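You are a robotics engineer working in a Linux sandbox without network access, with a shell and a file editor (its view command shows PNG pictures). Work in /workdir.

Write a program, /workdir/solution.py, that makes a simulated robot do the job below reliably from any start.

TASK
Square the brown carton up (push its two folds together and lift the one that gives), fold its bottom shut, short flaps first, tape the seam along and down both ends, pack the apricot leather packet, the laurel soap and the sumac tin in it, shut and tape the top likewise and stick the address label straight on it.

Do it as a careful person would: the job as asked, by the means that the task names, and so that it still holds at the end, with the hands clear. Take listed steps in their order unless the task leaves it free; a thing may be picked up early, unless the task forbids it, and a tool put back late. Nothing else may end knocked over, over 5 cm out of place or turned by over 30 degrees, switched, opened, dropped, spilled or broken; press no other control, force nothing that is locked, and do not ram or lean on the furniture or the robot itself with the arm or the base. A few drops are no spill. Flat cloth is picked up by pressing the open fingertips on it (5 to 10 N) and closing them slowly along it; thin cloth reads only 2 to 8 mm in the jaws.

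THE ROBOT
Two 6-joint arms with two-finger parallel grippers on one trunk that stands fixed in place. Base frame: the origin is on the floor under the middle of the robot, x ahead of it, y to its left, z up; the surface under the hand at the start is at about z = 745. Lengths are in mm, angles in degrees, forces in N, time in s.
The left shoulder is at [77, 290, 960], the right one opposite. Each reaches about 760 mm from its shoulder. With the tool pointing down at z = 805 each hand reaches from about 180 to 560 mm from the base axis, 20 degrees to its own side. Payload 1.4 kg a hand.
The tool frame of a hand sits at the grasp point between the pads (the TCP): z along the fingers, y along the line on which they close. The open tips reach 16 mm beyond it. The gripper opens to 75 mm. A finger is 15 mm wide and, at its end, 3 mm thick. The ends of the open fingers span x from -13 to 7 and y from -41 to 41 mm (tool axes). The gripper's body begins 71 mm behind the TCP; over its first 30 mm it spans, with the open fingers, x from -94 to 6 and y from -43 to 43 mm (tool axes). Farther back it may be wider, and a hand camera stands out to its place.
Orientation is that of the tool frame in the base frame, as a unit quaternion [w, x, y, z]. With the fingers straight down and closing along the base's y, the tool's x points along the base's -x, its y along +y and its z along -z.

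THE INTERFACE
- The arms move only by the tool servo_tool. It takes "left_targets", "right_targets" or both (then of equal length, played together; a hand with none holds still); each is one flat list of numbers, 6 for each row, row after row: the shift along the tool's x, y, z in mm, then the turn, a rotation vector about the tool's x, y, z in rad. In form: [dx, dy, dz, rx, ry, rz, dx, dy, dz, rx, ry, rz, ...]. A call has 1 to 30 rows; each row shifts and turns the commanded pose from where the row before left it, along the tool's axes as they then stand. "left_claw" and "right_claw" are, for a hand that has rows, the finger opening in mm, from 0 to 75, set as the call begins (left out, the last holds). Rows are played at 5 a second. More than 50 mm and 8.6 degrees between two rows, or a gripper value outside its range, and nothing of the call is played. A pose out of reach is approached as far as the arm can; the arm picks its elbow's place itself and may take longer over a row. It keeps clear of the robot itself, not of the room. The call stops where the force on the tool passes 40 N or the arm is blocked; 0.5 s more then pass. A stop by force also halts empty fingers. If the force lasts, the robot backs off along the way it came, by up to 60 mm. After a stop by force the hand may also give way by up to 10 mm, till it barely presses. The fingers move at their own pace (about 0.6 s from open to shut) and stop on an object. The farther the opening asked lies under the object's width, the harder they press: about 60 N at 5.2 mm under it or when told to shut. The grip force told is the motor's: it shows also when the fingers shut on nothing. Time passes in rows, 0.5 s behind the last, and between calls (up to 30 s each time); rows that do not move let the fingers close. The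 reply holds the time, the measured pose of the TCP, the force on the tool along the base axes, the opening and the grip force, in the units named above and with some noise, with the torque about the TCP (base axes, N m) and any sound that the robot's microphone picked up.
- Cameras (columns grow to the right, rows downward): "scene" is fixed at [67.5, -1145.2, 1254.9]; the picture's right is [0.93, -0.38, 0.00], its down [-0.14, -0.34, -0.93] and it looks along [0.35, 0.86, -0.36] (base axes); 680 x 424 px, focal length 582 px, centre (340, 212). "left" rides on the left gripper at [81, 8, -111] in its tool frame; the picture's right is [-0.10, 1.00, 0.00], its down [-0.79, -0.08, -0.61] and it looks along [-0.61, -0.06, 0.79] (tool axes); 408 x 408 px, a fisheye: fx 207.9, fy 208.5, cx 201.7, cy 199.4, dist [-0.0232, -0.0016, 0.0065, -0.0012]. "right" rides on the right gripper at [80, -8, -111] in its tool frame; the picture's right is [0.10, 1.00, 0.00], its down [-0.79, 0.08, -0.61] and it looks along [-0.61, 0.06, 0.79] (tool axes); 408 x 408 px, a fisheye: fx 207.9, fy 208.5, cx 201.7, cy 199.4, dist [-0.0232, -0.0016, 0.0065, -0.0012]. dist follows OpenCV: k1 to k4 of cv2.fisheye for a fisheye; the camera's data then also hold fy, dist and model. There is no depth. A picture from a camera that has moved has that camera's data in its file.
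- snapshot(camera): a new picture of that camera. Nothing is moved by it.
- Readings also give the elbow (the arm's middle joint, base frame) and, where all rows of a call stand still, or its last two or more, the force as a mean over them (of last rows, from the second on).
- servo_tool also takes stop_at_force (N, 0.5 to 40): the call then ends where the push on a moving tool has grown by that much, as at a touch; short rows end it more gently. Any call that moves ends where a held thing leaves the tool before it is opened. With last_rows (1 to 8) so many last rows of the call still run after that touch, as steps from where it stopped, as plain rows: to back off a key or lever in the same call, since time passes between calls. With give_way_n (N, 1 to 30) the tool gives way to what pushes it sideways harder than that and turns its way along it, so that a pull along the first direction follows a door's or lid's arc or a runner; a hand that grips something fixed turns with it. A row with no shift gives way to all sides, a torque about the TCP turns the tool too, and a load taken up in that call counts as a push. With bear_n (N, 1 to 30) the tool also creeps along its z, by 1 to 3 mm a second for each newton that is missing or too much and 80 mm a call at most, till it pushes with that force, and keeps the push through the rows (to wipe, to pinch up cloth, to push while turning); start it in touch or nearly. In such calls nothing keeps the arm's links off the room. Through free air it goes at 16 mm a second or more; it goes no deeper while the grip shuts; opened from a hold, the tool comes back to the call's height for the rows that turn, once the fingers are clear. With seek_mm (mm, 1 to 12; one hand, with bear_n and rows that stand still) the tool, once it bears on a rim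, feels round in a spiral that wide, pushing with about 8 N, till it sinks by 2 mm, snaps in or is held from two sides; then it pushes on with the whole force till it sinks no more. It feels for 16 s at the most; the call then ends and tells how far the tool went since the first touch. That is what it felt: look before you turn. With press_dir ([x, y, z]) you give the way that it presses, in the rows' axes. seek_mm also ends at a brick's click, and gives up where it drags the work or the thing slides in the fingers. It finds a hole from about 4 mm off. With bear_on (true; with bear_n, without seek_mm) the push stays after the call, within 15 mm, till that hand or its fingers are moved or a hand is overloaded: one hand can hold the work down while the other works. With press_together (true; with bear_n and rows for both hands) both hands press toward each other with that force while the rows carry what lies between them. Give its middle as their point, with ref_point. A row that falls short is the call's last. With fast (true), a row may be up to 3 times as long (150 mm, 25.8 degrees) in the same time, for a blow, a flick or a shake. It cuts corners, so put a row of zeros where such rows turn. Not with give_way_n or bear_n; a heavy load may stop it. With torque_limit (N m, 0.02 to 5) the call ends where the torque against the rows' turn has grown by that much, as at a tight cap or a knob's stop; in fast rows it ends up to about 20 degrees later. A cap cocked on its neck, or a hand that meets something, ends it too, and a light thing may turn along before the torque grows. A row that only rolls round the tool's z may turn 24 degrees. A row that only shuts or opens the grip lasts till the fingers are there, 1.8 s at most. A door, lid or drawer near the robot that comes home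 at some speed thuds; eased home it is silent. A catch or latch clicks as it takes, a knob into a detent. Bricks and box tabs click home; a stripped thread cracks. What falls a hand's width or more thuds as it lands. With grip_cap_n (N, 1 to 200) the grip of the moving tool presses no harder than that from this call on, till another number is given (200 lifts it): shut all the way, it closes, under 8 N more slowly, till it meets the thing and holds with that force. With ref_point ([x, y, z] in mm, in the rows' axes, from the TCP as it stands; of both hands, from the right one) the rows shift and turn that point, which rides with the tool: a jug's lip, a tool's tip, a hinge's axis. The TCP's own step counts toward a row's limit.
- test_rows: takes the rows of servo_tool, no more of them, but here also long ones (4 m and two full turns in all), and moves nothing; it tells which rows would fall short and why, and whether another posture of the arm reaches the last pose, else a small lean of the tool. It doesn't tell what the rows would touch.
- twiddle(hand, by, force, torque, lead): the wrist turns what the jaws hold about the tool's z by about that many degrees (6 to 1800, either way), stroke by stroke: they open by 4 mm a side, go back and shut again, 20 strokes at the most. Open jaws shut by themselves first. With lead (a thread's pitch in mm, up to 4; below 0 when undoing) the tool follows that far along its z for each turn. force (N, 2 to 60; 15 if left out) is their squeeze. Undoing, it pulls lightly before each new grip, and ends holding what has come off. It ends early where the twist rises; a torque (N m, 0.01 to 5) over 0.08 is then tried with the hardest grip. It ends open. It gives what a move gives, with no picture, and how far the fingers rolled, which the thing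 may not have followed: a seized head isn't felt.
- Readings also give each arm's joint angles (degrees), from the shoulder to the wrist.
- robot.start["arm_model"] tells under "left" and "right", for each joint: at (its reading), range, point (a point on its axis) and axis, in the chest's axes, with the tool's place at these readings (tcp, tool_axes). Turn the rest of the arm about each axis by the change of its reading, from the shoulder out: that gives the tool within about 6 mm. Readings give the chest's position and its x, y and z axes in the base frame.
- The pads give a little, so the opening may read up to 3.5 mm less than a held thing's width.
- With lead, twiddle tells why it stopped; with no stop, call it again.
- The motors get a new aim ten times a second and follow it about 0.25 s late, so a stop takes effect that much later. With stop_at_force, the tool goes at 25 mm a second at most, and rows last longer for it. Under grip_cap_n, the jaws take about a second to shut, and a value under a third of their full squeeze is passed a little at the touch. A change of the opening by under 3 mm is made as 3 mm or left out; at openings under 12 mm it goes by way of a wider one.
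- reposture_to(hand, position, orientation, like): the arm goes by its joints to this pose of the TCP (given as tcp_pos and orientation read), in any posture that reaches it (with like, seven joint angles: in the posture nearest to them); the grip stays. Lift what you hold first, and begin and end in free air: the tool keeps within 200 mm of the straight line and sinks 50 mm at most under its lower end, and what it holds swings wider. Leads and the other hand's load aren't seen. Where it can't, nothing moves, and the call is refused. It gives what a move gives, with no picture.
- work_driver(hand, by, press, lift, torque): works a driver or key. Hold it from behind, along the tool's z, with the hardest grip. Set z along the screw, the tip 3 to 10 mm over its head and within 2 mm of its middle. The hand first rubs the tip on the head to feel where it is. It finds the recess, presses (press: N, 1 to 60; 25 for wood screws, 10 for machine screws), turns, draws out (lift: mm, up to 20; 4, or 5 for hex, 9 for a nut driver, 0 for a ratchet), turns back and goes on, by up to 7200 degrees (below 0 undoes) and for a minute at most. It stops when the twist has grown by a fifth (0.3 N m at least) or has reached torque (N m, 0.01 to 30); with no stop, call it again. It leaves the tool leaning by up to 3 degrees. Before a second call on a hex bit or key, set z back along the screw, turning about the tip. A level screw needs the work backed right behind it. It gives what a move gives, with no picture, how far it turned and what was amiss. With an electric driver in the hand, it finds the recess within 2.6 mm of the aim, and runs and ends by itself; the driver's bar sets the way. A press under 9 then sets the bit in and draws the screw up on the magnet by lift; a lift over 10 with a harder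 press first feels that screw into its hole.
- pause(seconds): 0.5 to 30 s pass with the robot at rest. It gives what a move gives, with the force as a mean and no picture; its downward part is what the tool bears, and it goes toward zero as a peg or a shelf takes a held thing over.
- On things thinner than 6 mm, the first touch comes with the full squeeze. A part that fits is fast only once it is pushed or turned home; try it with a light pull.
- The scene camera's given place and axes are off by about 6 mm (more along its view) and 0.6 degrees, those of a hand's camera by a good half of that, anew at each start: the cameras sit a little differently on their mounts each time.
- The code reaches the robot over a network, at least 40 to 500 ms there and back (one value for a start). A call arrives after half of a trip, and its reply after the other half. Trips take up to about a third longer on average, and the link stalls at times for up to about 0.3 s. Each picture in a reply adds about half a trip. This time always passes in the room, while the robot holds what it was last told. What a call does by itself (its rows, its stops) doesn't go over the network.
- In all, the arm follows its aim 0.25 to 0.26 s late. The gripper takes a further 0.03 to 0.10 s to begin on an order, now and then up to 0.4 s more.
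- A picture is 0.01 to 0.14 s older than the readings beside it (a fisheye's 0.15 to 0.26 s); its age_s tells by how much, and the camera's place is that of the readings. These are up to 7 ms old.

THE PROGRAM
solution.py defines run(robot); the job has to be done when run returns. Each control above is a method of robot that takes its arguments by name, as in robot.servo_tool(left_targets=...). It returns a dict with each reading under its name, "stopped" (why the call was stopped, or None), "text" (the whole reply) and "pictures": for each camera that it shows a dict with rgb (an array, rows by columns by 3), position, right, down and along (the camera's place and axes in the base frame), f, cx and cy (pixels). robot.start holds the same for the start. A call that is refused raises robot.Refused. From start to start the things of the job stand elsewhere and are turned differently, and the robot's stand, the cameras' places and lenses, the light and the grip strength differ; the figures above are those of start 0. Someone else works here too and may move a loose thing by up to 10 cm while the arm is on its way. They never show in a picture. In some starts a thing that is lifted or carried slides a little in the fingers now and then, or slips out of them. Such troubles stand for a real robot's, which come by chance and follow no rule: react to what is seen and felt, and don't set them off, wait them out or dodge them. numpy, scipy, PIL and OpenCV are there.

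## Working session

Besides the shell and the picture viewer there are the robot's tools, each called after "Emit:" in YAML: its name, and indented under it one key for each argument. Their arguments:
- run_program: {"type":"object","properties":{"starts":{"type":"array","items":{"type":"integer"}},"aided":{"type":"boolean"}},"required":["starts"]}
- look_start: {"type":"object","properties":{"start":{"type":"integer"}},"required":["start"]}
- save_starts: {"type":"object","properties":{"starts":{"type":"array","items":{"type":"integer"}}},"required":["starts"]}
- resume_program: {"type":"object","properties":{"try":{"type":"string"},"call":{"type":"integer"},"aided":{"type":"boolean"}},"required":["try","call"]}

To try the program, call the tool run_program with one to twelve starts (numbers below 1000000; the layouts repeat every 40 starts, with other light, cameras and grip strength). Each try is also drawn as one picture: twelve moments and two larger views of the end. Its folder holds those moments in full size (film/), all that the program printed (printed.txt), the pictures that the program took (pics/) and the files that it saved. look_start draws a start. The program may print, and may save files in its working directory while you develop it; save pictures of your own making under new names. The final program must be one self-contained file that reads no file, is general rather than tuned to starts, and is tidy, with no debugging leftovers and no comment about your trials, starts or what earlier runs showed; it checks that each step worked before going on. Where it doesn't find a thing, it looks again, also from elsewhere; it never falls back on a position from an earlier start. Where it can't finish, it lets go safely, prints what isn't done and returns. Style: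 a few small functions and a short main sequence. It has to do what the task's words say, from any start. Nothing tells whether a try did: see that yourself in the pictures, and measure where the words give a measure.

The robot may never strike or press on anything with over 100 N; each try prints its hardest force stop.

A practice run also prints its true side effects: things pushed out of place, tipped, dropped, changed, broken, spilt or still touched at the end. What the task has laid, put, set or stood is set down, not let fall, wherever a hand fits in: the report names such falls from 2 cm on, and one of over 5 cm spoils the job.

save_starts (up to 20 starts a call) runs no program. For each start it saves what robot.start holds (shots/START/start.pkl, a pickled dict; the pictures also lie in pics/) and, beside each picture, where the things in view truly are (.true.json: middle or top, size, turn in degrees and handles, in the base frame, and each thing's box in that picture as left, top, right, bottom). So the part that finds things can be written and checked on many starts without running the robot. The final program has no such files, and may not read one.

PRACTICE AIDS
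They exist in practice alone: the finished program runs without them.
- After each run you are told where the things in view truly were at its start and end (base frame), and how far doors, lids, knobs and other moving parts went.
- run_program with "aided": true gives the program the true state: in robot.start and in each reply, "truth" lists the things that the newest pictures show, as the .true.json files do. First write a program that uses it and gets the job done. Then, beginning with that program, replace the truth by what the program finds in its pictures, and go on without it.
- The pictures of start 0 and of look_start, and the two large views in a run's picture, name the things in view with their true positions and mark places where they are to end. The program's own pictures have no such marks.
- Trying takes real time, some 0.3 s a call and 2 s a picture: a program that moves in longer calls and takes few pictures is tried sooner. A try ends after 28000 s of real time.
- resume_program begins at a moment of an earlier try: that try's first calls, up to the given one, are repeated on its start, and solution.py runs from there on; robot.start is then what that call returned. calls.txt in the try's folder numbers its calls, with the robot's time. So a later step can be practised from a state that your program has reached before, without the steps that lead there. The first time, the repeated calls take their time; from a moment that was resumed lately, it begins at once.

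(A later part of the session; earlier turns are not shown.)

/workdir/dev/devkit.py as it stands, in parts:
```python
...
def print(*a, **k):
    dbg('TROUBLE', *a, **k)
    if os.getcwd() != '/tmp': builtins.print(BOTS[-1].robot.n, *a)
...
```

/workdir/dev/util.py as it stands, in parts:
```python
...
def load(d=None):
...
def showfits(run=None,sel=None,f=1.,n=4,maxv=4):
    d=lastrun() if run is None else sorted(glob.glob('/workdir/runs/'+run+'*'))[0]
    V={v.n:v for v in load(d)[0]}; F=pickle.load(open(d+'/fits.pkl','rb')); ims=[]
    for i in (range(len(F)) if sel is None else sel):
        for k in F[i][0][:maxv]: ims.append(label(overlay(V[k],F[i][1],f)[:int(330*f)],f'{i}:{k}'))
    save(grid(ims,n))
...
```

```bash
cd /workdir; cat src/c_vision.py; cat dev/util.py; cat dev/s37.py; cat dev/s51.py
```

```text
# ---------------------------------------------------------------- finding things

def shades(view):
    """Redness, yellowness and brightness of each pixel, against the table's."""
    logs = np.log(cv2.GaussianBlur(view.rgb, (0, 0), 0.6).astype(np.float32) + 8)
    return (logs @ [[1, 0, 1 / 3], [-1, 1, 1 / 3], [0, -1, 1 / 3]] - view.arm.tint).astype(np.float32)


def plan_view(views, T, xs, ys):
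    """The shades of the level plane T as seen from above: at each place the median of the five steepest views."""
    grid = at(T, np.dstack([*np.meshgrid(xs, ys, indexing="ij"), np.zeros((len(xs), len(ys)))]))
    layers, slants = [], []
    for view in views:
        uv, ray = view.pixels(grid).astype(np.float32), view.T[:3, 3] - grid
        seen = cv2.remap(view.clear(), uv, None, cv2.INTER_NEAREST) > 0
        layers.append(np.where(seen[..., None], cv2.remap(shades(view), uv, None, cv2.INTER_LINEAR), np.inf))
        slants.append(np.where(seen, np.hypot(ray[..., 0], ray[..., 1]) / ray[..., 2], np.inf))
    layers = np.sort(np.take_along_axis(np.array(layers), np.argsort(slants, axis=0)[:5, ..., None], 0), axis=0)
    middle = np.isfinite(layers).sum(0, keepdims=True) // 2
    return np.nan_to_num(np.take_along_axis(layers, middle, 0)[0], posinf=-1)


def colours(plan):
    """How well each place of a plan view fits each colour, from 0 to 1."""
    red, yellow, light = np.moveaxis(plan, -1, 0)

    def every(*excess):
        return np.clip(0.5 + 5 * np.min(excess, axis=0), 0, 1)

    return {"red": every(red - 0.35, 0.1 - yellow), "green": every(-0.18 - red, yellow + 0.1),
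            "orange": every(red - 0.05, yellow - 0.2), "white": every(light - 0.4, -0.15 - yellow),
            "black": every(-0.1 - red, -0.2 - yellow, 0.05 - light, light + 0.99),
            "wood": every(red + 0.12, yellow + 0.18),
            "card": every(light / 2 - 1.5 * red + 0.04, 0.55 - light, red + 0.2, 0.2 - np.abs(yellow))}


def spot(views, z, patches, yaws, near=(480, 0), reach=(330, 680)):
    """Where a pattern of patches (colour, weight, x, y, length, width) fits the level z best, and how well."""
    xs, ys = (np.arange(c - r, c + r, 4.0) for c, r in zip(near, reach))
    maps = colours(plan_view(views, pose(z * UP), xs, ys))
    size = int(max(np.hypot(abs(x) + a / 2, abs(y) + (b or a) / 2) for _, _, x, y, a, b in patches) / 4) + 1
    cells = 4.0 * (np.indices((2 * size + 1,) * 2).transpose(1, 2, 0) - size)
    best = (-1, None)
    for yaw in yaws:
        score = 0
        for colour, weight, x, y, a, b in patches:
            off = np.abs(cells @ rz(yaw)[:2, :2] - [x, y])
            inside = (off <= [a / 2, b / 2]).all(-1) if b else np.linalg.norm(off, axis=-1) <= a / 2
            score += weight * cv2.filter2D(maps[colour], -1, inside / inside.sum(), borderType=cv2.BORDER_CONSTANT)
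        i, j = np.unravel_index(score.argmax(), score.shape)
        if score[i, j] > best[0]:
            best = score[i, j], pose([xs[i], ys[j], TABLE], rz(yaw))
    return best


def outline(parts):
    """Points along the edges of blocks and of discs (which have two sizes only), and the edges' directions."""
    points, ways = [], []
    for T, half in parts:
        if len(half) == 2:
            turns = np.linspace(0, 2 * np.pi, int(half[0] * 0.6) + 8, endpoint=False)
            way = np.column_stack([-np.sin(turns), np.cos(turns), 0 * turns])
            local = np.column_stack([half[0] * np.cos(turns), half[0] * np.sin(turns), half[1] + 0 * turns])
        else:
            rows = [(np.roll([s, b, c], k) * half, np.eye(3)[k]) for k in range(3)
                    for s in np.linspace(-1, 1, int(half[k] / 7) + 2)[1:-1]
                    for b in ((-1, 1) if half[k - 2] > 2 else (1,)) for c in ((-1, 1) if half[k - 1] > 2 else (1,))]
            local, way = map(np.array, zip(*rows))
        points.append(at(T, local))
        ways.append(way @ T[:3, :3].T)
    return np.vstack(points), np.vstack(ways)


def visible(view, points, parts):
    """Which points the view shows, with the parts in the way."""
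    uv = np.clip(view.pixels(points).round().astype(int), 0, np.array(view.rgb.shape[1::-1]) - 1)
    seen = cv2.erode(view.clear(), np.ones((7, 7), np.uint8), borderValue=0)[uv[:, 1], uv[:, 0]] > 0
    for T, half in parts:
        half = np.maximum(np.r_[[0.75 * half[0]] * 2, half[1]] if len(half) == 2 else half - 0.7, 0.01)
        eye, ends = at(inv(T), view.T[:3, 3]), at(inv(T), points)
        hits = np.sort((np.array([-half, half])[:, None] - eye) / (ends - eye + 1e-9), axis=0)
        seen &= ~((hits[0].max(1) < hits[1].min(1)) & (hits[0].max(1) < 0.995))
    return seen


def edge_profiles(view, parts, points, ways, spread):
    """For each seen point: the edge strength across its edge, and how the model's numbers move it along that."""
    seen = visible(view, points[0], parts)
    uv = view.pixels(points[:, seen])
    along = view.pixels(points[0, seen] + ways[seen]) - uv[0]
    along /= np.linalg.norm(along, axis=1, keepdims=True) + 1e-9
    across = along[:, ::-1] * [1, -1]
    moves = ((uv[1:] - uv[0]) * across).sum(-1).T * 10
    step = np.maximum(np.linalg.norm(moves * spread, axis=1) / 7, 0.4)[:, None]
    if not seen.any():
        return np.zeros((0, 41)), moves
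    line = uv[0, :, None] + (step * np.arange(-21, 22))[..., None] * across[:, None]
    logs = np.log(view.rgb.astype(np.float32) + 25)
    cut = sum(cv2.remap(logs, (line + k * along[:, None]).astype(np.float32), None, cv2.INTER_LINEAR)
              for k in (-2, -1, 0, 1, 2)) / 5
    change = cut[:, 2:] - cut[:, :-2]
    strength = np.linalg.norm(change - 0.5 * change.mean(-1, keepdims=True), axis=-1)
    return strength / (strength.max(1, keepdims=True) + 0.025), moves / step


def fit(views, model, spread):
    """The numbers, from zero within about their spread, that lay the model on the pictures' edges, and how well."""
    rng, spread = np.random.default_rng(0), np.array(spread, float)
    x = np.zeros(len(spread))
    for scale in (1, 0.5, 0.22, 0.1, 0.04):
        parts = model(x)
        points = np.array([outline(model(x + d))[0] for d in np.vstack([0 * x, 0.1 * np.eye(len(x))])])
        ways = outline(parts)[1]
        profiles, moves = map(np.vstack, zip(*[edge_profiles(v, parts, points, ways, scale * spread) for v in views]))
        if len(profiles) < 8:
            return x, 0.0
        pick = rng.permutation(len(profiles))[:900]
        profiles, moves, rows = profiles[pick], moves[pick], np.arange(len(pick))
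        mean, cover = 0 * x, np.diag((1.3 * scale * spread) ** 2)
        for _ in range(10):
            tries = rng.multivariate_normal(mean, cover, 500)
            where = np.clip(20 + tries @ moves.T, 0, 39.99)
            cell, part = where.astype(int), where % 1
            score = (profiles[rows, cell] * (1 - part) + profiles[rows, cell + 1] * part).mean(1)
            best = np.argsort(0.004 * (((x + tries) / spread) ** 2).sum(1) - score)[:40]
            mean, cover = tries[best].mean(0), 0.8 * np.cov(tries[best].T) + 0.2 * cover
        x = x + mean
    return x, score[best].mean()


def moved(T, x):
    """T shifted by x[0], x[1] and x[3] along the base's axes and turned by x[2] about the vertical."""
    return pose(T[:3, 3] + [x[0], x[1], x[3]], rz(x[2]) @ T[:3, :3])


def locate(views, T, parts, spread=(8, 8, 5, 3)):
    """Refines the pose of a rigid thing that stands level."""
    x, quality = fit(views, lambda x: [(moved(T, x) @ P, half) for P, half in parts], spread)
    return moved(T, x), quality


def search(views, T, parts):
    """Like locate, for a thing that may stand a hand's width from where it is expected."""
    ring = [(far, angle) for far, step in ((0, 360), (55, 60), (105, 36)) for angle in range(0, 360, step)]
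    found = [locate(views, shifted(T, rz(angle) @ [far, 0, 0]), parts, (22, 22, 9, 2)) for far, angle in ring]
    return max(found, key=lambda pair: pair[1])


def lying(x, y, top, *size):
    """A block or a disc (diameter, height) with its top at this height."""
    return block(pose([x, y, top - size[-1] / 2]), *size)


# Each thing has its origin on the table: the level and pattern to spot it by, the turns to try, and its parts.
THINGS = {
    "carton": (8, [("card", 2.6, 75, 0, 370, 262), ("card", -1.6, 75, 0, 430, 322)], range(-135, -44, 4),
               [lying(75, 0, 11, 370, 262, 0), *[lying(40, v, 11, 0, 70, 0) for v in (-95, 95)]]),
    "soap": (37, [("green", 1.5, 0, 0, 58, 46), ("green", -0.5, 0, 0, 80, 70)], range(0, 180, 10),
             [lying(0, 0, 37, 58, 46, 32)]),
    "tin": (31, [("red", 1.5, 0, 0, 54, 0), ("red", -1.2, 0, 0, 90, 0), ("white", 0.7, 0, 0, 20, 0),
                 ("white", -0.7, 0, 0, 90, 0)], [0], [lying(0, 0, 31, 54, 26)]),
    "packet": (25, [("orange", 1.8, 0, 0, 110, 50), ("orange", -1.5, 0, 0, 140, 80), ("white", 0.6, 0, 0, 44, 22),
                    ("white", -0.6, 0, 0, 140, 80)], range(0, 180, 6), [lying(0, 0, 25, 110, 50, 20)]),
    "label": (80, [("white", 1, 0, 0, 62, 100), ("white", -0.6, 0, 0, 110, 150), ("black", 0.7, 0, 37, 120, 110)],
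              range(0, 360, 6), [lying(0, 0, 80, 62, 100, 0), lying(0, 37, 79.5, 120, 110, 75)]),
    "gun": (50, [("red", 0.7, 0, 0, 70, 0), ("orange", 0.6, 0, 0, 104, 0), ("red", 0.5, -122, -27.5, 125, 24)],
            range(0, 360, 5), [lying(0, 0, 59, 72, 2), lying(0, 0, 59, 104, 50), lying(103, -59, 60, 23, 50),
                               lying(-123, -27.5, 49, 125, 22, 34)]),
}
STAND = [("white", 1, 25, 0, 50, 340), ("white", -1, -25, 0, 50, 340)]
# For each tray: the hand on its side, the things on it, its middle in the frame of the first of them, and its size.
TRAYS = {"gun tray": ("right", ("gun", "soap", "tin"), (-35, 34, 0), (340, 250)),
         "label tray": ("left", ("label", "packet"), (0, -44, 0), (180, 300))}
PARTS = {name: thing[3] for name, thing in THINGS.items()}
PARTS.update({name: [lying(0, 0, 12, *tray[3], 12)] for name, tray in TRAYS.items()})


def find(views, name, **where):
    """Where a thing is, and how sure the colours and the edges are of it."""
    z, patches, yaws, parts = THINGS[name]
    score, T = spot(views, TABLE + z, patches, yaws, **where)
    T, quality = locate(views, T, parts)
    return T, score, quality


def learn_tint(arm, views):
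    plan = plan_view([v for v in views if v.arm is arm], pose(TABLE * UP), range(260, 620, 10), range(-300, 400, 10))
    arm.tint = arm.tint + np.median(plan.reshape(-1, 3), axis=0)
import sys,json,glob,os
for _f in sorted(glob.glob('/workdir/src/[a-y]_*.py')): exec(compile(open(_f).read(),_f,'exec'))
import pickle
dbg=print
np.set_printoptions(precision=1, suppress=True, linewidth=200)
def start(st): return pickle.load(open(f'/workdir/shots/{st%40}/start.pkl','rb'))
def truth(st):
    T={}
    for c in ('scene','left','right'):
        for t in json.load(open(f'/workdir/shots/{st%40}/pics/000_{c}.true.json'))['things']: T[t['name']]=t
    return T
def line(im,v,A,B,f=1,col=(0,255,0)):
    uv=(v.pixels(np.linspace(A,B,20))+.5)*f-.5
    cv2.polylines(im,[np.round(np.clip(uv,-5000,5000)*16).astype(np.int32)],False,col,1,cv2.LINE_AA,4)
def big(v,f): return cv2.resize(v.rgb[:,:,::-1],None,fx=f,fy=f,interpolation=cv2.INTER_CUBIC if f>=1 else cv2.INTER_AREA)
def grid(ims,n):
    h=max(i.shape[0] for i in ims); w=max(i.shape[1] for i in ims)
    ims=[cv2.copyMakeBorder(i,0,h-i.shape[0],0,w-i.shape[1],0) for i in ims]
    while len(ims)%n: ims.append(ims[0]*0)
    return np.vstack([np.hstack(ims[i:i+n]) for i in range(0,len(ims),n)])
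def lastrun(k=-1): return sorted(glob.glob('/workdir/runs/*_start*'),key=lambda s:(int(s.split('/')[-1].split('_')[0]),os.path.getmtime(s)))[k]
def fix_arm(a):
    a.twist = np.zeros((6, 4, 4)); a.twist[:, :3, :3] = np.cross(np.eye(3), a.axis[:, None]); a.twist[:, :3, 3] = np.cross(a.point, a.axis)
    a.load = getattr(a, 'load', []); a.rise = getattr(a, 'rise', 0.); a.tint = getattr(a, 'tint', np.array([.24, .36, 4.58]))
def fakebot(st=14):
    return Robot(type('S',(),dict(start=start(st))))
def load(d=None):
    d=d or lastrun()
    if not d.startswith('/'): d=sorted(glob.glob('/workdir/runs/'+d+'*'))[0]
    L=pickle.load(open(d+'/log.pkl','rb'));arms={}
    for s in SIDES: arms[s]=Arm.__new__(Arm);arms[s].__dict__.update(L['arms'][s]);fix_arm(arms[s])
    V=[]
    for x in L['views']:
        v=View.__new__(View);v.__dict__.update(x);v.arm=arms.get(x['arm']);v.balls=getattr(v,'balls',[]);v.covered=getattr(v,'covered',[]);V.append(v)
    return V,arms,L['log']
def label(im,t):
    im=np.ascontiguousarray(im);cv2.putText(im,str(t),(4,16),0,.55,(0,0,0),3);cv2.putText(im,str(t),(4,16),0,.55,(0,255,255),1);return im
def ortho(v,B,x0,x1,y0,y1,z,res=.5,step=20):
    X,Y=np.meshgrid(np.arange(x0,x1,res),np.arange(y1,y0,-res))
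    im=cv2.remap(np.ascontiguousarray(v.rgb[:,:,::-1]),v.pixels(at(B,np.dstack([X,Y,X*0+z]))).astype(np.float32),None,cv2.INTER_CUBIC)
    for x in range(int(np.ceil(x0/step))*step,x1,step):
        for y in range(int(np.ceil(y0/step))*step,y1,step): cv2.circle(im,(int((x-x0)/res),int((y1-y)/res)),2 if x%100==0 and y%100==0 else 1,(255,255,0),-1)
        cv2.putText(im,str(x),(int((x-x0)/res)-10,10),0,.35,(255,255,255))
    for y in range(int(np.ceil(y0/step))*step,y1,step): cv2.putText(im,str(y),(0,int((y1-y)/res)+4),0,.35,(255,255,255))
    return im
def save(im,n='a'): cv2.imwrite(f'/workdir/v/{n}.png',im)
def sheet(d=None,n=4,crop=(100,60,560,424),f=.8,sel=None,name='a'):
    V,_,_=load(d);ims=[]
    for v in (V if sel is None else V[sel]):
        if v.arm is None: im=v.rgb[crop[1]:crop[3],crop[0]:crop[2],::-1]
        else: im=v.rgb[:crop[3]-crop[1],:,::-1]
        ims.append(label(cv2.resize(im,None,fx=f,fy=f,interpolation=cv2.INTER_AREA if f<1 else cv2.INTER_CUBIC),f"{v.n} {getattr(v,'tag','')}"))
    save(grid(ims,n),name)
def mosaic(V,x0,x1,y0,y1,z,res=1.,step=50):
    X,Y=np.meshgrid(np.arange(x0,x1,res),np.arange(y1,y0,-res)); st=[]
    for v in V:
        if v.arm is None: continue
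        uv=v.pixels(np.dstack([X,Y,X*0+z])).astype(np.float32)
        im=cv2.remap(v.rgb,uv,None,cv2.INTER_CUBIC).astype(np.float32); im[cv2.remap(v.clear(),uv,None,cv2.INTER_NEAREST)==0]=np.nan; st.append(im)
    import warnings; warnings.simplefilter('ignore')
    im=np.nan_to_num(np.nanmedian(np.array(st),0)).astype(np.uint8)[:,:,::-1].copy()
    for x in range(int(np.ceil(x0/step))*step,x1,step):
        for y in range(int(np.ceil(y0/step))*step,y1,step): cv2.circle(im,(int((x-x0)/res),int((y1-y)/res)),1,(255,255,0),-1)
        cv2.putText(im,str(x),(int((x-x0)/res)-10,10),0,.35,(255,255,255))
    for y in range(int(np.ceil(y0/step))*step,y1,step): cv2.putText(im,str(y),(0,int((y1-y)/res)+4),0,.35,(255,255,255))
    return im
STS=[0,1,5,8,9,11,14,18,21,33,35,37]
def alltruth(st,V=()):
    T=truth(st)
    for v in V:
        for t in v.truth or []: T[t['name']]=t
    if 'label feeder' not in T:
        t=T['address label']; T['label feeder']=dict(t,centre=at(pose(t['centre'],rz(t['yaw'])),[0,33,-38]))
    if 'brown carton' not in T:
        t=T['brown carton inside']; T['brown carton']=dict(t,centre=at(pose(t['top'],rz(t['yaw'])),[0,50,-76]))
    return T

def resurvey(st,run='043'):
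    """recalibrates a stored survey with the present model"""
    V,arms,_=load(f'{run}_start{st}'); H=[v for v in V if v.arm][:24]
    for v in H: a=v.arm; v.q=v.motors+a.sag(v.motors)-a.FLEX*(v.aim-v.motors-v.sense*a.DRAG)/a.GIVE-a.LAG*v.sense; v.place()
    n=calibrate(list(arms.values()),H); return H,arms,alltruth(st,V),n
def overlay(v,parts,f=2,col=(0,255,0),im=None):
    im=big(v,f) if im is None else im; P,t=outline(parts); ok=visible(v,P,parts)
    for p in (v.pixels(P[ok])+.5)*f-.5: cv2.circle(im,tuple(np.round(p*16).astype(int).tolist()),14,col,-1,cv2.LINE_AA,4)
    return im

def showfits(run=None,sel=None,f=1.,n=4,maxv=4):
    d=lastrun() if run is None else sorted(glob.glob('/workdir/runs/'+run+'*'))[0]
    V={v.n:v for v in load(d)[0]}; F=pickle.load(open(d+'/fits.pkl','rb')); ims=[]
    for i in (range(len(F)) if sel is None else sel):
        for k in F[i][0][:maxv]: ims.append(label(overlay(V[k],F[i][1],f)[:int(330*f)],f'{i}:{k}'))
    save(grid(ims,n))
def truebot(st):
    """a robot whose room comes from the truth of a start"""
    g=fakebot(st); T={}
    for d in sorted(glob.glob(f'/workdir/shots/{st%40}/pics/*.true.json')):
        for t in json.load(open(d))['things']: T[t['name']]=t
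    P=lambda t,o=(0,0,0):pose([*t.get('centre',t.get('top'))[:2],745],rz(t['yaw']))@pose(o)
    K=dict(carton=P(T['brown carton inside'],[0,50,0]),gun=P(T['red tape gun'],[23,7,0]) if 'red tape gun' in T else P(T['laurel soap'])@pose([0,0,0],rz(86))@pose([87,-120,0]),label=P(T['address label']),soap=P(T['laurel soap']),tin=P(T['sumac tin']),packet=P(T['apricot leather packet']))
    for n,X in K.items(): note(g,n,shifted(X,[-12,0,0]))
    k=g.known
    for n,(_,th,mid,_) in TRAYS.items(): note(g,n,k[th[0]]@pose(mid))
    k['edge']={1:-505,9:-475,11:-475,35:-425,21:-370,37:-370}.get(st%40,-625)
    g.room['stand']=[block(pose([max(K['carton'][0,3]+190,660)-12,K['carton'][1,3]-75,745])@pose([0,0,0],ry(12))@pose([70,0,150]),160,440,330)]
    g.room['wall']=[block(pose([400,max(470,K['label'][1,3]+120,K['packet'][1,3]+60)+145,1000]),1600,200,1200)]
    for a in g.arm.values(): a.q=np.array(REST,float); a.goal=a.fk(a.q)
    return g
from util import *
def state(ck):
    d=pickle.load(open(f'/workdir/runs/{ck}.pkl','rb')); g=fakebot(0); g.room=d['room']; g.known=d['known']
    for s in SIDES: g.arm[s].__dict__.update(d['arms'][s])
    return g
if __name__=='__main__':
  for st in (0,6,27,19):
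    g=state(f'078_start{st}/ck_lay_out'); C=g.known['carton']; a=g.arm['right']; a.width=28
    for z in (45,12,-2):
        q=g.posture('right',at_edge(C,-143,z)); c,r=a.balls(q); d=g.spaces(c,[n for n in g.room if n!='trunk'])[0]-r; k=d.argmin()
        print(st,z,q.round(),k,len(r),c[0,k].round(),r[k],d[k].round())
# list the see_box fits in logs: views, nominal state, quality
from s37 import *
import re,time
def boxes(run):
    """(name, views, known) for checkpoints that end with a see_box"""
    V=[v for v in load(run)[0] if v.arm]; d=sorted(glob.glob(f'/workdir/runs/{run}'))[0]
    for ck in ('stand_up','fold_bottom','turn_over','pack','fold_top'):
        if os.path.exists(f'{d}/ck_{ck}.pkl'):
            c=pickle.load(open(f'{d}/ck_{ck}.pkl','rb')); yield ck,[v for v in V if v.n<=c['n']][-4:],c['known']
if __name__=='__main__':
  rng=np.random.default_rng(1)
  for run in sys.argv[1:]:
    for ck,views,K in boxes(run):
        B=K['box']; out=[]
        for dist in (0,15,30,30,45,45,60,60,80,100):
            a=rng.uniform(0,6.3); B0=moved(B,[dist*np.cos(a),dist*np.sin(a),rng.normal(0,dist/8),0]); t=time.time()
            parts=panels(np.eye(4),K['upper'],K['lower'],K['corner'])
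            T,q=locate(views,B0,parts,(25,25,8,2)); out.append(f'{dist}:{gap(T,B)[0]:.0f}/{q:.2f}')
        print(run,ck,*out,round(time.time()-t,2))
```

```bash
cd /workdir; cat src/d_survey.py; cat dev/devkit.py; cat src/m_main.py
```

```text
# ---------------------------------------------------------------- looking

ITEMS = ("packet", "soap", "tin")
SURVEY = [[0, 9, 99, 72, 90, 0], [2, 33, 68, 78, 90, 80], [10, 23, 91, 58, 125, 32], [5, 0, 112, 26, 135, 80],
          [20, -3, 117, 14, 105, 11], [-8, 12, 104, 44, 90, -20], [38, 22, 88, 58, 97, 38], [36, 14, 96, 52, 80, -55],
          [25, 8, 98, 42, 50, -80], [10, 22, 84, 73, 90, -95], [14, 3, 119, 46, 52, -12], [30, 30, 72, 66, 112, -20]]


def note(bot, name, T):
    """Remembers where a thing lies on the table and keeps the arms off it."""
    bot.known[name] = T = pose([*T[:2, 3], TABLE], T[:3, :3])
    parts = [block(P, *(2 * half[[0, 0, 1]] if len(half) == 2 else 2 * half)) for P, half in PARTS[name]]
    if name == "gun":
        parts.append(block(pose([65, -25, 34], rz(-40)), 100, 40, 52))
    bot.room[name] = [(T @ P, half) for P, half in parts]
    return T


def peek(bot, side, target, distance=270, rolls=(0, 40, -40, 80, -80)):
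    """Takes a picture of a place from as steeply above as the hand can get."""
    def ways():
        inward = (0, -45, 45) if side == "left" else (0, 45, -45)
        for aside, far, tilt, roll in itertools.product(inward, (1, 1.25, 1.5), (0, 15, 30, 45), rolls):
            R = hand(bot.arm[side].bearing(target) + aside, tilt, roll)
            yield [pose(target - R @ (far * distance * unit([-0.26, 0, 0.96]) + [81, 0, -111]), R)]

    bot.go(side, bot.choose(side, ways(), enough=30, least=15)[0], hold=2)
    return bot.look(side)


def look_round(bot, target):
    """Takes two pictures of a place with each hand."""
    views = []
    for side in SIDES:
        if bot.apart(side, bot.arm[side].q)[0] < 120:
            bot.go(other(side), REST)
        views += [peek(bot, side, target, 330, rolls) for rolls in ((70, 50), (-70, -50))]
    return views


def see(bot, side, name):
    """Finds a thing where it was last seen, or else from farther off and round about that place."""
    last = bot.known[name][:3, 3]
    for far, by in ((260, (0, 0, 0)), (340, (-70, 0, 0)), (340, (0, 150, 0)), (340, (0, -150, 0))):
        try:
            views = [peek(bot, side, last + by, far, rolls) for rolls in ((40, 20, 0), (-40, -20, 0))]
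        except Trouble:
            continue
        T, score, quality = find(views, name, near=last[:2], reach=(far, far))
        dbg(name, T[:3, 3], heading(T[:3, 0]).round(), round(score, 2), round(quality, 2))
        if score > 0.75 and quality > 0.45:
            return note(bot, name, T)
    raise Trouble(f"the {name} is not to be seen")


def survey(bot):
    """Looks over the table from many postures, calibrates the arms on these views and finds the things."""
    views, aside = [], np.array([-6, 0, 0, 0, 0, 8]) * bot.tries
    for k in range(len(SURVEY)):
        bot.swing(left=SURVEY[k - 4] + aside, right=SURVEY[k] + aside, hold=2)
        views += [bot.look(side) for side in SIDES]
    if calibrate(list(bot.arm.values()), views) < 300:
        raise Trouble("the cameras' pictures do not agree")
    for arm in bot.arm.values():
        learn_tint(arm, views)
    found = {name: find(views, name) for name in THINGS}
    dbg({name: np.round(f[1:], 2).tolist() for name, f in found.items()})
    for name, (_, score, _) in found.items():
        if score < 0.4:
            raise Trouble(f"the {name} is not to be seen")
    level = np.median([T[2, 3] for T, _, _ in found.values()])
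    for arm in bot.arm.values():
        arm.lift(TABLE - level)
    for view in views:
        view.place()
    for name, (T, _, _) in found.items():
        note(bot, name, T)
    survey_room(bot, views)


def survey_room(bot, views):
    """Notes the trays, the stand with the instructions, the table's right edge and the wall beyond its left one."""
    for name, (_, things, middle, _) in TRAYS.items():
        note(bot, name, locate(views, bot.known[things[0]] @ pose(middle), PARTS[name], (5, 5, 2, 3))[0])
    stand = spot(views, TABLE + 15, STAND, range(-36, 37, 6), near=(690, 0), reach=(170, 450))[1]
    bot.room["stand"] = [block(stand @ pose([0, 0, 0], ry(12)) @ pose([70, 0, 150]), 160, 440, 330)]
    ys = np.arange(-900, 1000, 4)
    wood = colours(plan_view(views, pose(TABLE * UP), range(330, 700, 8), ys))["wood"].mean(0)
    bot.known["edge"] = ys[np.convolve(wood, np.ones(1090 // 4), "valid").argmax()]
    bot.room["wall"] = [block(pose([400, bot.known["edge"] + 1090 + 145, 1000]), 1600, 200, 1200)]
    dbg("edge", bot.known["edge"])

# ---- development only
import pickle, os, time, traceback
np.set_printoptions(precision=1, suppress=True, linewidth=200)
class Spy:
    """counts calls, logs replies"""
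    def __init__(s, robot): s.r = robot; s.start = robot.start; s.n = 0; s.log = []; s.last = {}; s.Refused = getattr(robot, 'Refused', Exception)
    def __getattr__(s, name):
        def call(**a):
            r = getattr(s.r, name)(**a); s.n += 1; s.last = r
            s.log.append((s.n, name, {k: v for k, v in r.items() if k != 'pictures'}))
            if r.get('stopped') or 'out of reach' in r['text']: dbg('  call', s.n, 'STOP', r['stopped'] or [l for l in r['text'].split('\n') if 'reach' in l])
            for l in r['text'].split('\n'):
                if 'sound' in l or 'heard' in l or 'microphone' in l: dbg('  call', s.n, l)
            return r
        return call
VIEWS = []
_look = Robot.look
def _spy_look(self, name):
    v = _look(self, name); v.n = self.robot.n; v.name = name; v.truth = self.robot.last.get('truth'); v.hands = {s: a.true() for s, a in self.arm.items()}
    if v.arm: v.motors, v.sense, v.aim = v.arm.motors, v.arm.sense, v.arm.aim
    VIEWS.append(v); return v
Robot.look = _spy_look
_send = Robot.send
def _spy_send(self, steps, options):
    ok = _send(self, steps, options); self.robot.log[-1][2]['sent'] = {s: a.sent for s, a in self.arm.items()}
    return ok
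Robot.send = _spy_send
def view_dict(v):
    d = dict(v.__dict__); d['arm'] = v.arm.side if v.arm else None; return d
def dump(g):
    pickle.dump(dict(views=[view_dict(v) for v in VIEWS], log=g.robot.log, arms={s: a.__dict__ for s, a in g.arm.items()}), open('log.pkl', 'wb'))
def checkpoint(g, name, **state):
    pickle.dump(dict(n=g.robot.n, arms={s: dict(a.__dict__) for s, a in g.arm.items()}, state=state, room=g.room, known=g.known), open(f'ck_{name}.pkl', 'wb'))
    dbg('checkpoint', name, 'at call', g.robot.n)
def fix_arm(a):
    a.twist = np.zeros((6, 4, 4)); a.twist[:, :3, :3] = np.cross(np.eye(3), a.axis[:, None]); a.twist[:, :3, 3] = np.cross(a.point, a.axis)
    a.thing = getattr(a, 'thing', None); a.load = getattr(a, 'load', []); a.rise = getattr(a, 'rise', 0.); a.tint = getattr(a, 'tint', np.array([.24, .36, 4.58]))
def restore(robot, path):
    d = pickle.load(open(path, 'rb')); g = Robot.__new__(Robot); g.robot = Spy(robot); g.robot.n = d['n']; g.reply = robot.start; g.arm = {}; g.heard = ''; g.tries = 0
    g.room = Robot(robot).room if 'arm_model' in robot.start else Robot(type('S', (), dict(start=pickle.load(open('/workdir/shots/0/start.pkl', 'rb'))))).room
    g.room.update(d.get('room', {})); g.known = d.get('known', {})
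    for s in SIDES:
        g.arm[s] = Arm.__new__(Arm); g.arm[s].push = np.zeros(3); g.arm[s].sense = np.zeros(6); g.arm[s].carry(); g.arm[s].__dict__.update(d['arms'][s])
        fix_arm(g.arm[s])
        if 'aim' not in d['arms'][s]: g.arm[s].aim = g.arm[s].aim_for(g.arm[s].row())
    return g, d['state']
def tell(g, tag=''):
    out = [tag]
    for s, a in g.arm.items():
        out.append(f"{s[0]} {a.true()[:3,3].round()} e{(a.true()[:3,3]-a.goal[:3,3]).round()} a{gap(a.true(),a.goal)[1]:.0f} F{a.force.round()} w{a.width:.0f}")
    dbg(g.robot.n, *out)
SHORT = {'back bottom flap': 'Bb', 'front bottom flap': 'Fb', 'left bottom flap': 'Lb', 'right bottom flap': 'Rb', 'back top flap': 'Bt', 'front top flap': 'Ft', 'left top flap': 'Lt', 'right top flap': 'Rt', 'left wall': 'L', 'right wall': 'R', 'back wall': 'B'}
KNOWN = {}
def carton_truth(g, tag=''):
    out = []
    for t in g.robot.last.get('truth') or []:
        KNOWN[t['name']] = t
        n = t['name'].replace('brown carton', '').strip()
        if n in SHORT: out.append(f"{SHORT[n]}{t['now']:.0f}")
        elif n == '': out.append(f"C{np.array(t['centre']).astype(int)}y{t['yaw']:.0f}t{t.get('tilt')}")
    dbg('   ', tag, *sorted(out))
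def snap(g, tag='', cams=('scene',)):
    for c in cams: v = g.look(c); v.tag = tag
    tell(g, tag); carton_truth(g)
def tip_at(g, s, x=-1.0, y=0.0): return at(g.arm[s].true(), [x, y, 16])

def aim(g, side, eye, target, up=(1, 0, 0), off=22):
    """tool pose whose camera is at eye and has the target 'off' degrees above the picture's centre"""
    z = unit(np.subtract(target, eye)); R = axes(z, -np.asarray(up, float)) @ ry(37.6 - off)
    return pose(np.asarray(eye, float) - R @ [81, 8 if side == 'left' else -8, -111], R)
def tell(g, tag=''):
    out = [tag]
    for s, a in g.arm.items():
        if s in QUIET: continue
        out.append(f"{s[0]} {at(a.true(), a.contact).round()} e{(at(a.true(), a.contact)-at(a.goal, a.contact)).round()} a{gap(a.true(),a.goal)[1]:.0f} P{a.felt()} w{a.width:.0f}")
    dbg(g.robot.n, *out)
QUIET = set()
def carton_truth(g, tag='', seen={}):
    out = []
    for t in g.robot.last.get('truth') or []:
        KNOWN[t['name']] = t
        n = t['name'].replace('brown carton', '').strip()
        if n in SHORT: k, s = SHORT[n], f"{t['now']:.0f}"
        elif n == '' or 'tray' not in n and 'door' not in n and n != 'inside' and 'centre' in t: k, s = n[-5:] or 'C', f"{np.array(t['centre']).astype(int)}y{t.get('yaw',0):.0f}t{t.get('tilt')}"
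        else: continue
        if seen.get(k) != s.replace('-0', '0'): out.append(k + s)
        seen[k] = s.replace('-0', '0')
    if out: dbg('   ', tag, *sorted(out))
_fit = fit
def fit(views, model, spread):
    x, q = _fit(views, model, spread); FITS.append(([v.n for v in views], model(x), model(0 * x)))
    if VERBOSE: dbg('      fit', [v.n for v in views][-4:], x, round(q, 2))
    return x, q
FITS = []; VERBOSE = True
_dump = dump
def dump(g):
    _dump(g); pickle.dump(FITS, open('fits.pkl', 'wb'))
def stages(robot, *steps, ck=None, first=0):
    global VERBOSE
    g = restore(robot, f'/workdir/runs/{ck}.pkl')[0] if ck else Robot(Spy(robot)); BOTS.append(g)
    try:
        for k, step in enumerate(steps, first):
            VERBOSE = step is not survey
            if not persist(g, step): print('GAVE UP', step.__name__); break
            checkpoint(g, f'{k}_{step.__name__}'); tell(g); carton_truth(g)
    finally: dump(g)
def best_view(g, side, p, normal, n=6000):
    """a posture whose camera sees the point p on a surface with this normal"""
    arm = g.arm[side]; lo, hi = arm.limits(); rng = np.random.default_rng(0); sgn = 1 if side == 'left' else -1
    def score(q):
        F = arm.chain(q)[0]; eye = F[:, :3, :3] @ [81, 8 * sgn, -111] + F[:, :3, 3]; d = p - eye; dist = np.linalg.norm(d, axis=1); d /= dist[:, None]
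        loc = np.einsum('nij,ni->nj', F[:, :3, :3], d); off = np.degrees(np.arccos(loc @ unit([-.2, 0, .98])))
        return np.minimum(-(d @ normal), .8) / np.maximum(dist, 150) * 200 - np.maximum(off - 18, 0) * .02 - np.maximum(30 - g.clearance(side, q), 0) * .05
    q = rng.uniform(np.maximum(lo + 6, [-60, -50, 25, -80, 0, -115]), np.minimum(hi - 6, [80, 80, 160, 85, 180, 115]), (n, 6)); s = score(q)
    for sc in (10, 6, 3, 2):
        q = np.clip(np.repeat(q[np.argsort(-s)[:10]], 100, 0) + rng.normal(0, sc, (1000, 6)), np.maximum(lo + 6, [-90, -90, 25, -90, -90, -115]), hi - 6); s = score(q)
    dbg('view score', s.max().round(2), q[s.argmax()].round()); return q[s.argmax()]
def inspect(g):
    """pictures of both end walls and the top"""
    B = g.known['box']; g.go('left', REST)
    for side, p, n in (('right', [-114, 0, 10], -B[:3, 0]), ('right', [114, 0, 10], B[:3, 0]), ('right', [0, 0, 59], UP)):
        try: g.go(side, best_view(g, side, at(B, p), n), hold=2); g.look(side).tag = 'inspect'
        except Trouble as e: dbg(e)
    dbg([t for t in g.robot.last.get('truth') or [] if 'address' in t['name']])
import builtins
_LOG = []
def dbg(*a, **k):
    if os.getcwd() == '/tmp': return builtins.print(*a, **k)
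    if not _LOG: _LOG.append(open('dev.txt', 'w'))
    builtins.print(*a, **k, file=_LOG[0], flush=True)
def print(*a, **k):
    dbg('TROUBLE', *a, **k)
    if os.getcwd() != '/tmp': builtins.print(BOTS[-1].robot.n, *a)
BOTS = []


# ---------------------------------------------------------------- the job

STEPS = {
    "looking over the table": (survey, make_room),
    "squaring the carton up": (hook_flap, lift_wall, push_folds, stand_up),
    "folding its bottom shut": (fold_short, fold_long),
    "taping its bottom": (tape,),
    "turning it over": (lay_on_end, set_upright),
    "packing it": (pack,),
    "folding its top shut": (fold_short, fold_long),
    "taping its top": (tape,),
    "sticking the label on": (stick_label,),
}
TIDYING = {"putting the tape gun back": (return_gun,), "putting the trays back": (return_trays,)}


def free_hand(bot, side):
    """Stops pushing, puts down what the hand holds (but for the label) and draws the hand back."""
    arm = bot.arm[side]
    bot.move(**{side: arm.true(), side + "_push": 0 * UP}, stop_at_force=40)
    if arm.thing == "gun":
        bot.move(right=shifted(arm.goal, 15 * unit(arm.goal[:3, 3] - bot.known["box"][:3, 3])), stop_at_force=40)
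        bot.move(right=shifted(arm.goal, np.clip(TABLE + 260 - at(arm.goal, arm.contact)[2], 0, 140) * UP), speed=60)
        return put_gun(bot)
    if arm.thing != "label":
        if arm.weight:
            bot.move(**{side: shifted(arm.goal, (TABLE + 20 - arm.goal[2, 3]) * UP)}, speed=25, stop_at_force=8)
        if arm.thing or 1.5 < arm.width < 30:
            bot.grip(side, min(arm.width + 20, 75), grip_cap_n=200)
        arm.carry()
    ways = ([shifted(back(arm.goal, out), up * UP)] for out, up in ((70, 0), (50, 50), (0, 70), (30, 0)))
    bot.move(**{side: bot.choose(side, ways, least=-30)}, speed=50, stop_at_force=25)


def retreat(bot):
    for action in (free_hand, lambda bot, side: bot.go(side, REST)):
        for side in SIDES[::-1]:
            with contextlib.suppress(Trouble, bot.robot.Refused):
                action(bot, side)


def persist(bot, action):
    """Does one action, which checks its own result; after a failure, looks at the carton anew and tries again."""
    for bot.tries in range(4):
        try:
            if bot.tries and "corner" in bot.known:
                see_box(bot, bend=10) if "box" in bot.known else see_tube(bot)
            action(bot)
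            return True
        except (Trouble, bot.robot.Refused) as trouble:
            print(f"{action.__name__}: {trouble}")
            dbg([f.name for f in traceback.extract_tb(trouble.__traceback__)][1:])
            snap(bot, "trouble")
            retreat(bot)
    return False


def run(robot):
    bot, missing = Robot(robot), []
    for name, actions in STEPS.items():
        if missing or not all(persist(bot, action) for action in actions):
            missing.append(name)
    missing += [name for name, actions in TIDYING.items() if not all(persist(bot, action) for action in actions)]
    retreat(bot)
    print("Not done: " + "; ".join(missing) if missing else "Done.")
```

```bash
cd /workdir/dev; cat > s42.py <<'E'
from util import *
run='084_start0'
V,arms,_=load(run); d=f'/workdir/runs/{run}'
F=pickle.load(open(d+'/fits.pkl','rb'))
idx=[i for i,f in enumerate(F) if f[0]==[335,337,340,342]]
print(idx[:3],len(idx))
showfits(run,[idx[0],idx[1]],f=1.15)
E
python s42.py; grep -n "^box\|checkpoint" ../runs/084_start0/dev.txt | head -20;  grep -n "^box\|checkpoint" ../runs/084_start14/dev.txt
```

```text
[22, 23, 24] 38
3:checkpoint 0_survey at call 36
6:checkpoint 1_make_room at call 36
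16:checkpoint 2_hook_flap at call 77
22:checkpoint 3_lift_wall at call 95
29:checkpoint 4_push_folds at call 120
34:box [0.455, 0.26]
35:checkpoint 5_stand_up at call 140
45:box [0.439, 0.415, 0.417]
46:checkpoint 6_fold_short at call 203
55:box [0.444, 0.314, 0.387]
56:checkpoint 7_fold_long at call 257
156:box [0.36, 0.364, 0.353, 0.368]
181:box [0.376, 0.366]
276:box [0.367, 0.381, 0.36, 0.38]
301:box [0.387, 0.374]
398:box [0.362, 0.369, 0.353, 0.367]
423:box [0.38, 0.365]
519:box [0.353, 0.366, 0.338, 0.369]
3:checkpoint 0_survey at call 36
6:checkpoint 1_make_room at call 36
14:checkpoint 2_hook_flap at call 63
20:checkpoint 3_lift_wall at call 81
27:checkpoint 4_push_folds at call 105
32:box [0.423, 0.242]
33:checkpoint 5_stand_up at call 126
43:box [0.434, 0.38, 0.404]
44:checkpoint 6_fold_short at call 189
107:box [0.393, 0.306, 0.352, 0.385, 0.307, 0.349]
108:checkpoint 7_fold_long at call 245
207:box [0.341, 0.336, 0.336, 0.336]
209:checkpoint 8_tape at call 332
254:box [0.381, 0.228, 0.354, 0.283]
255:checkpoint 9_lay_on_end at call 354
262:box [0.466, 0.257]
263:checkpoint 10_set_upright at call 376
294:box [0.477]
295:checkpoint 11_pack at call 457
305:box [0.475, 0.421, 0.443]
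306:checkpoint 12_fold_short at call 523
316:box [0.495, 0.354, 0.418]
317:checkpoint 13_fold_long at call 576
379:box [0.401, 0.388]
381:checkpoint 14_tape at call 664
417:box [0.38, 0.39]
420:checkpoint 15_stick_label at call 721
425:checkpoint 16_return_gun at call 725
427:checkpoint 17_return_trays at call 725
433:checkpoint 18_inspect at call 734
```

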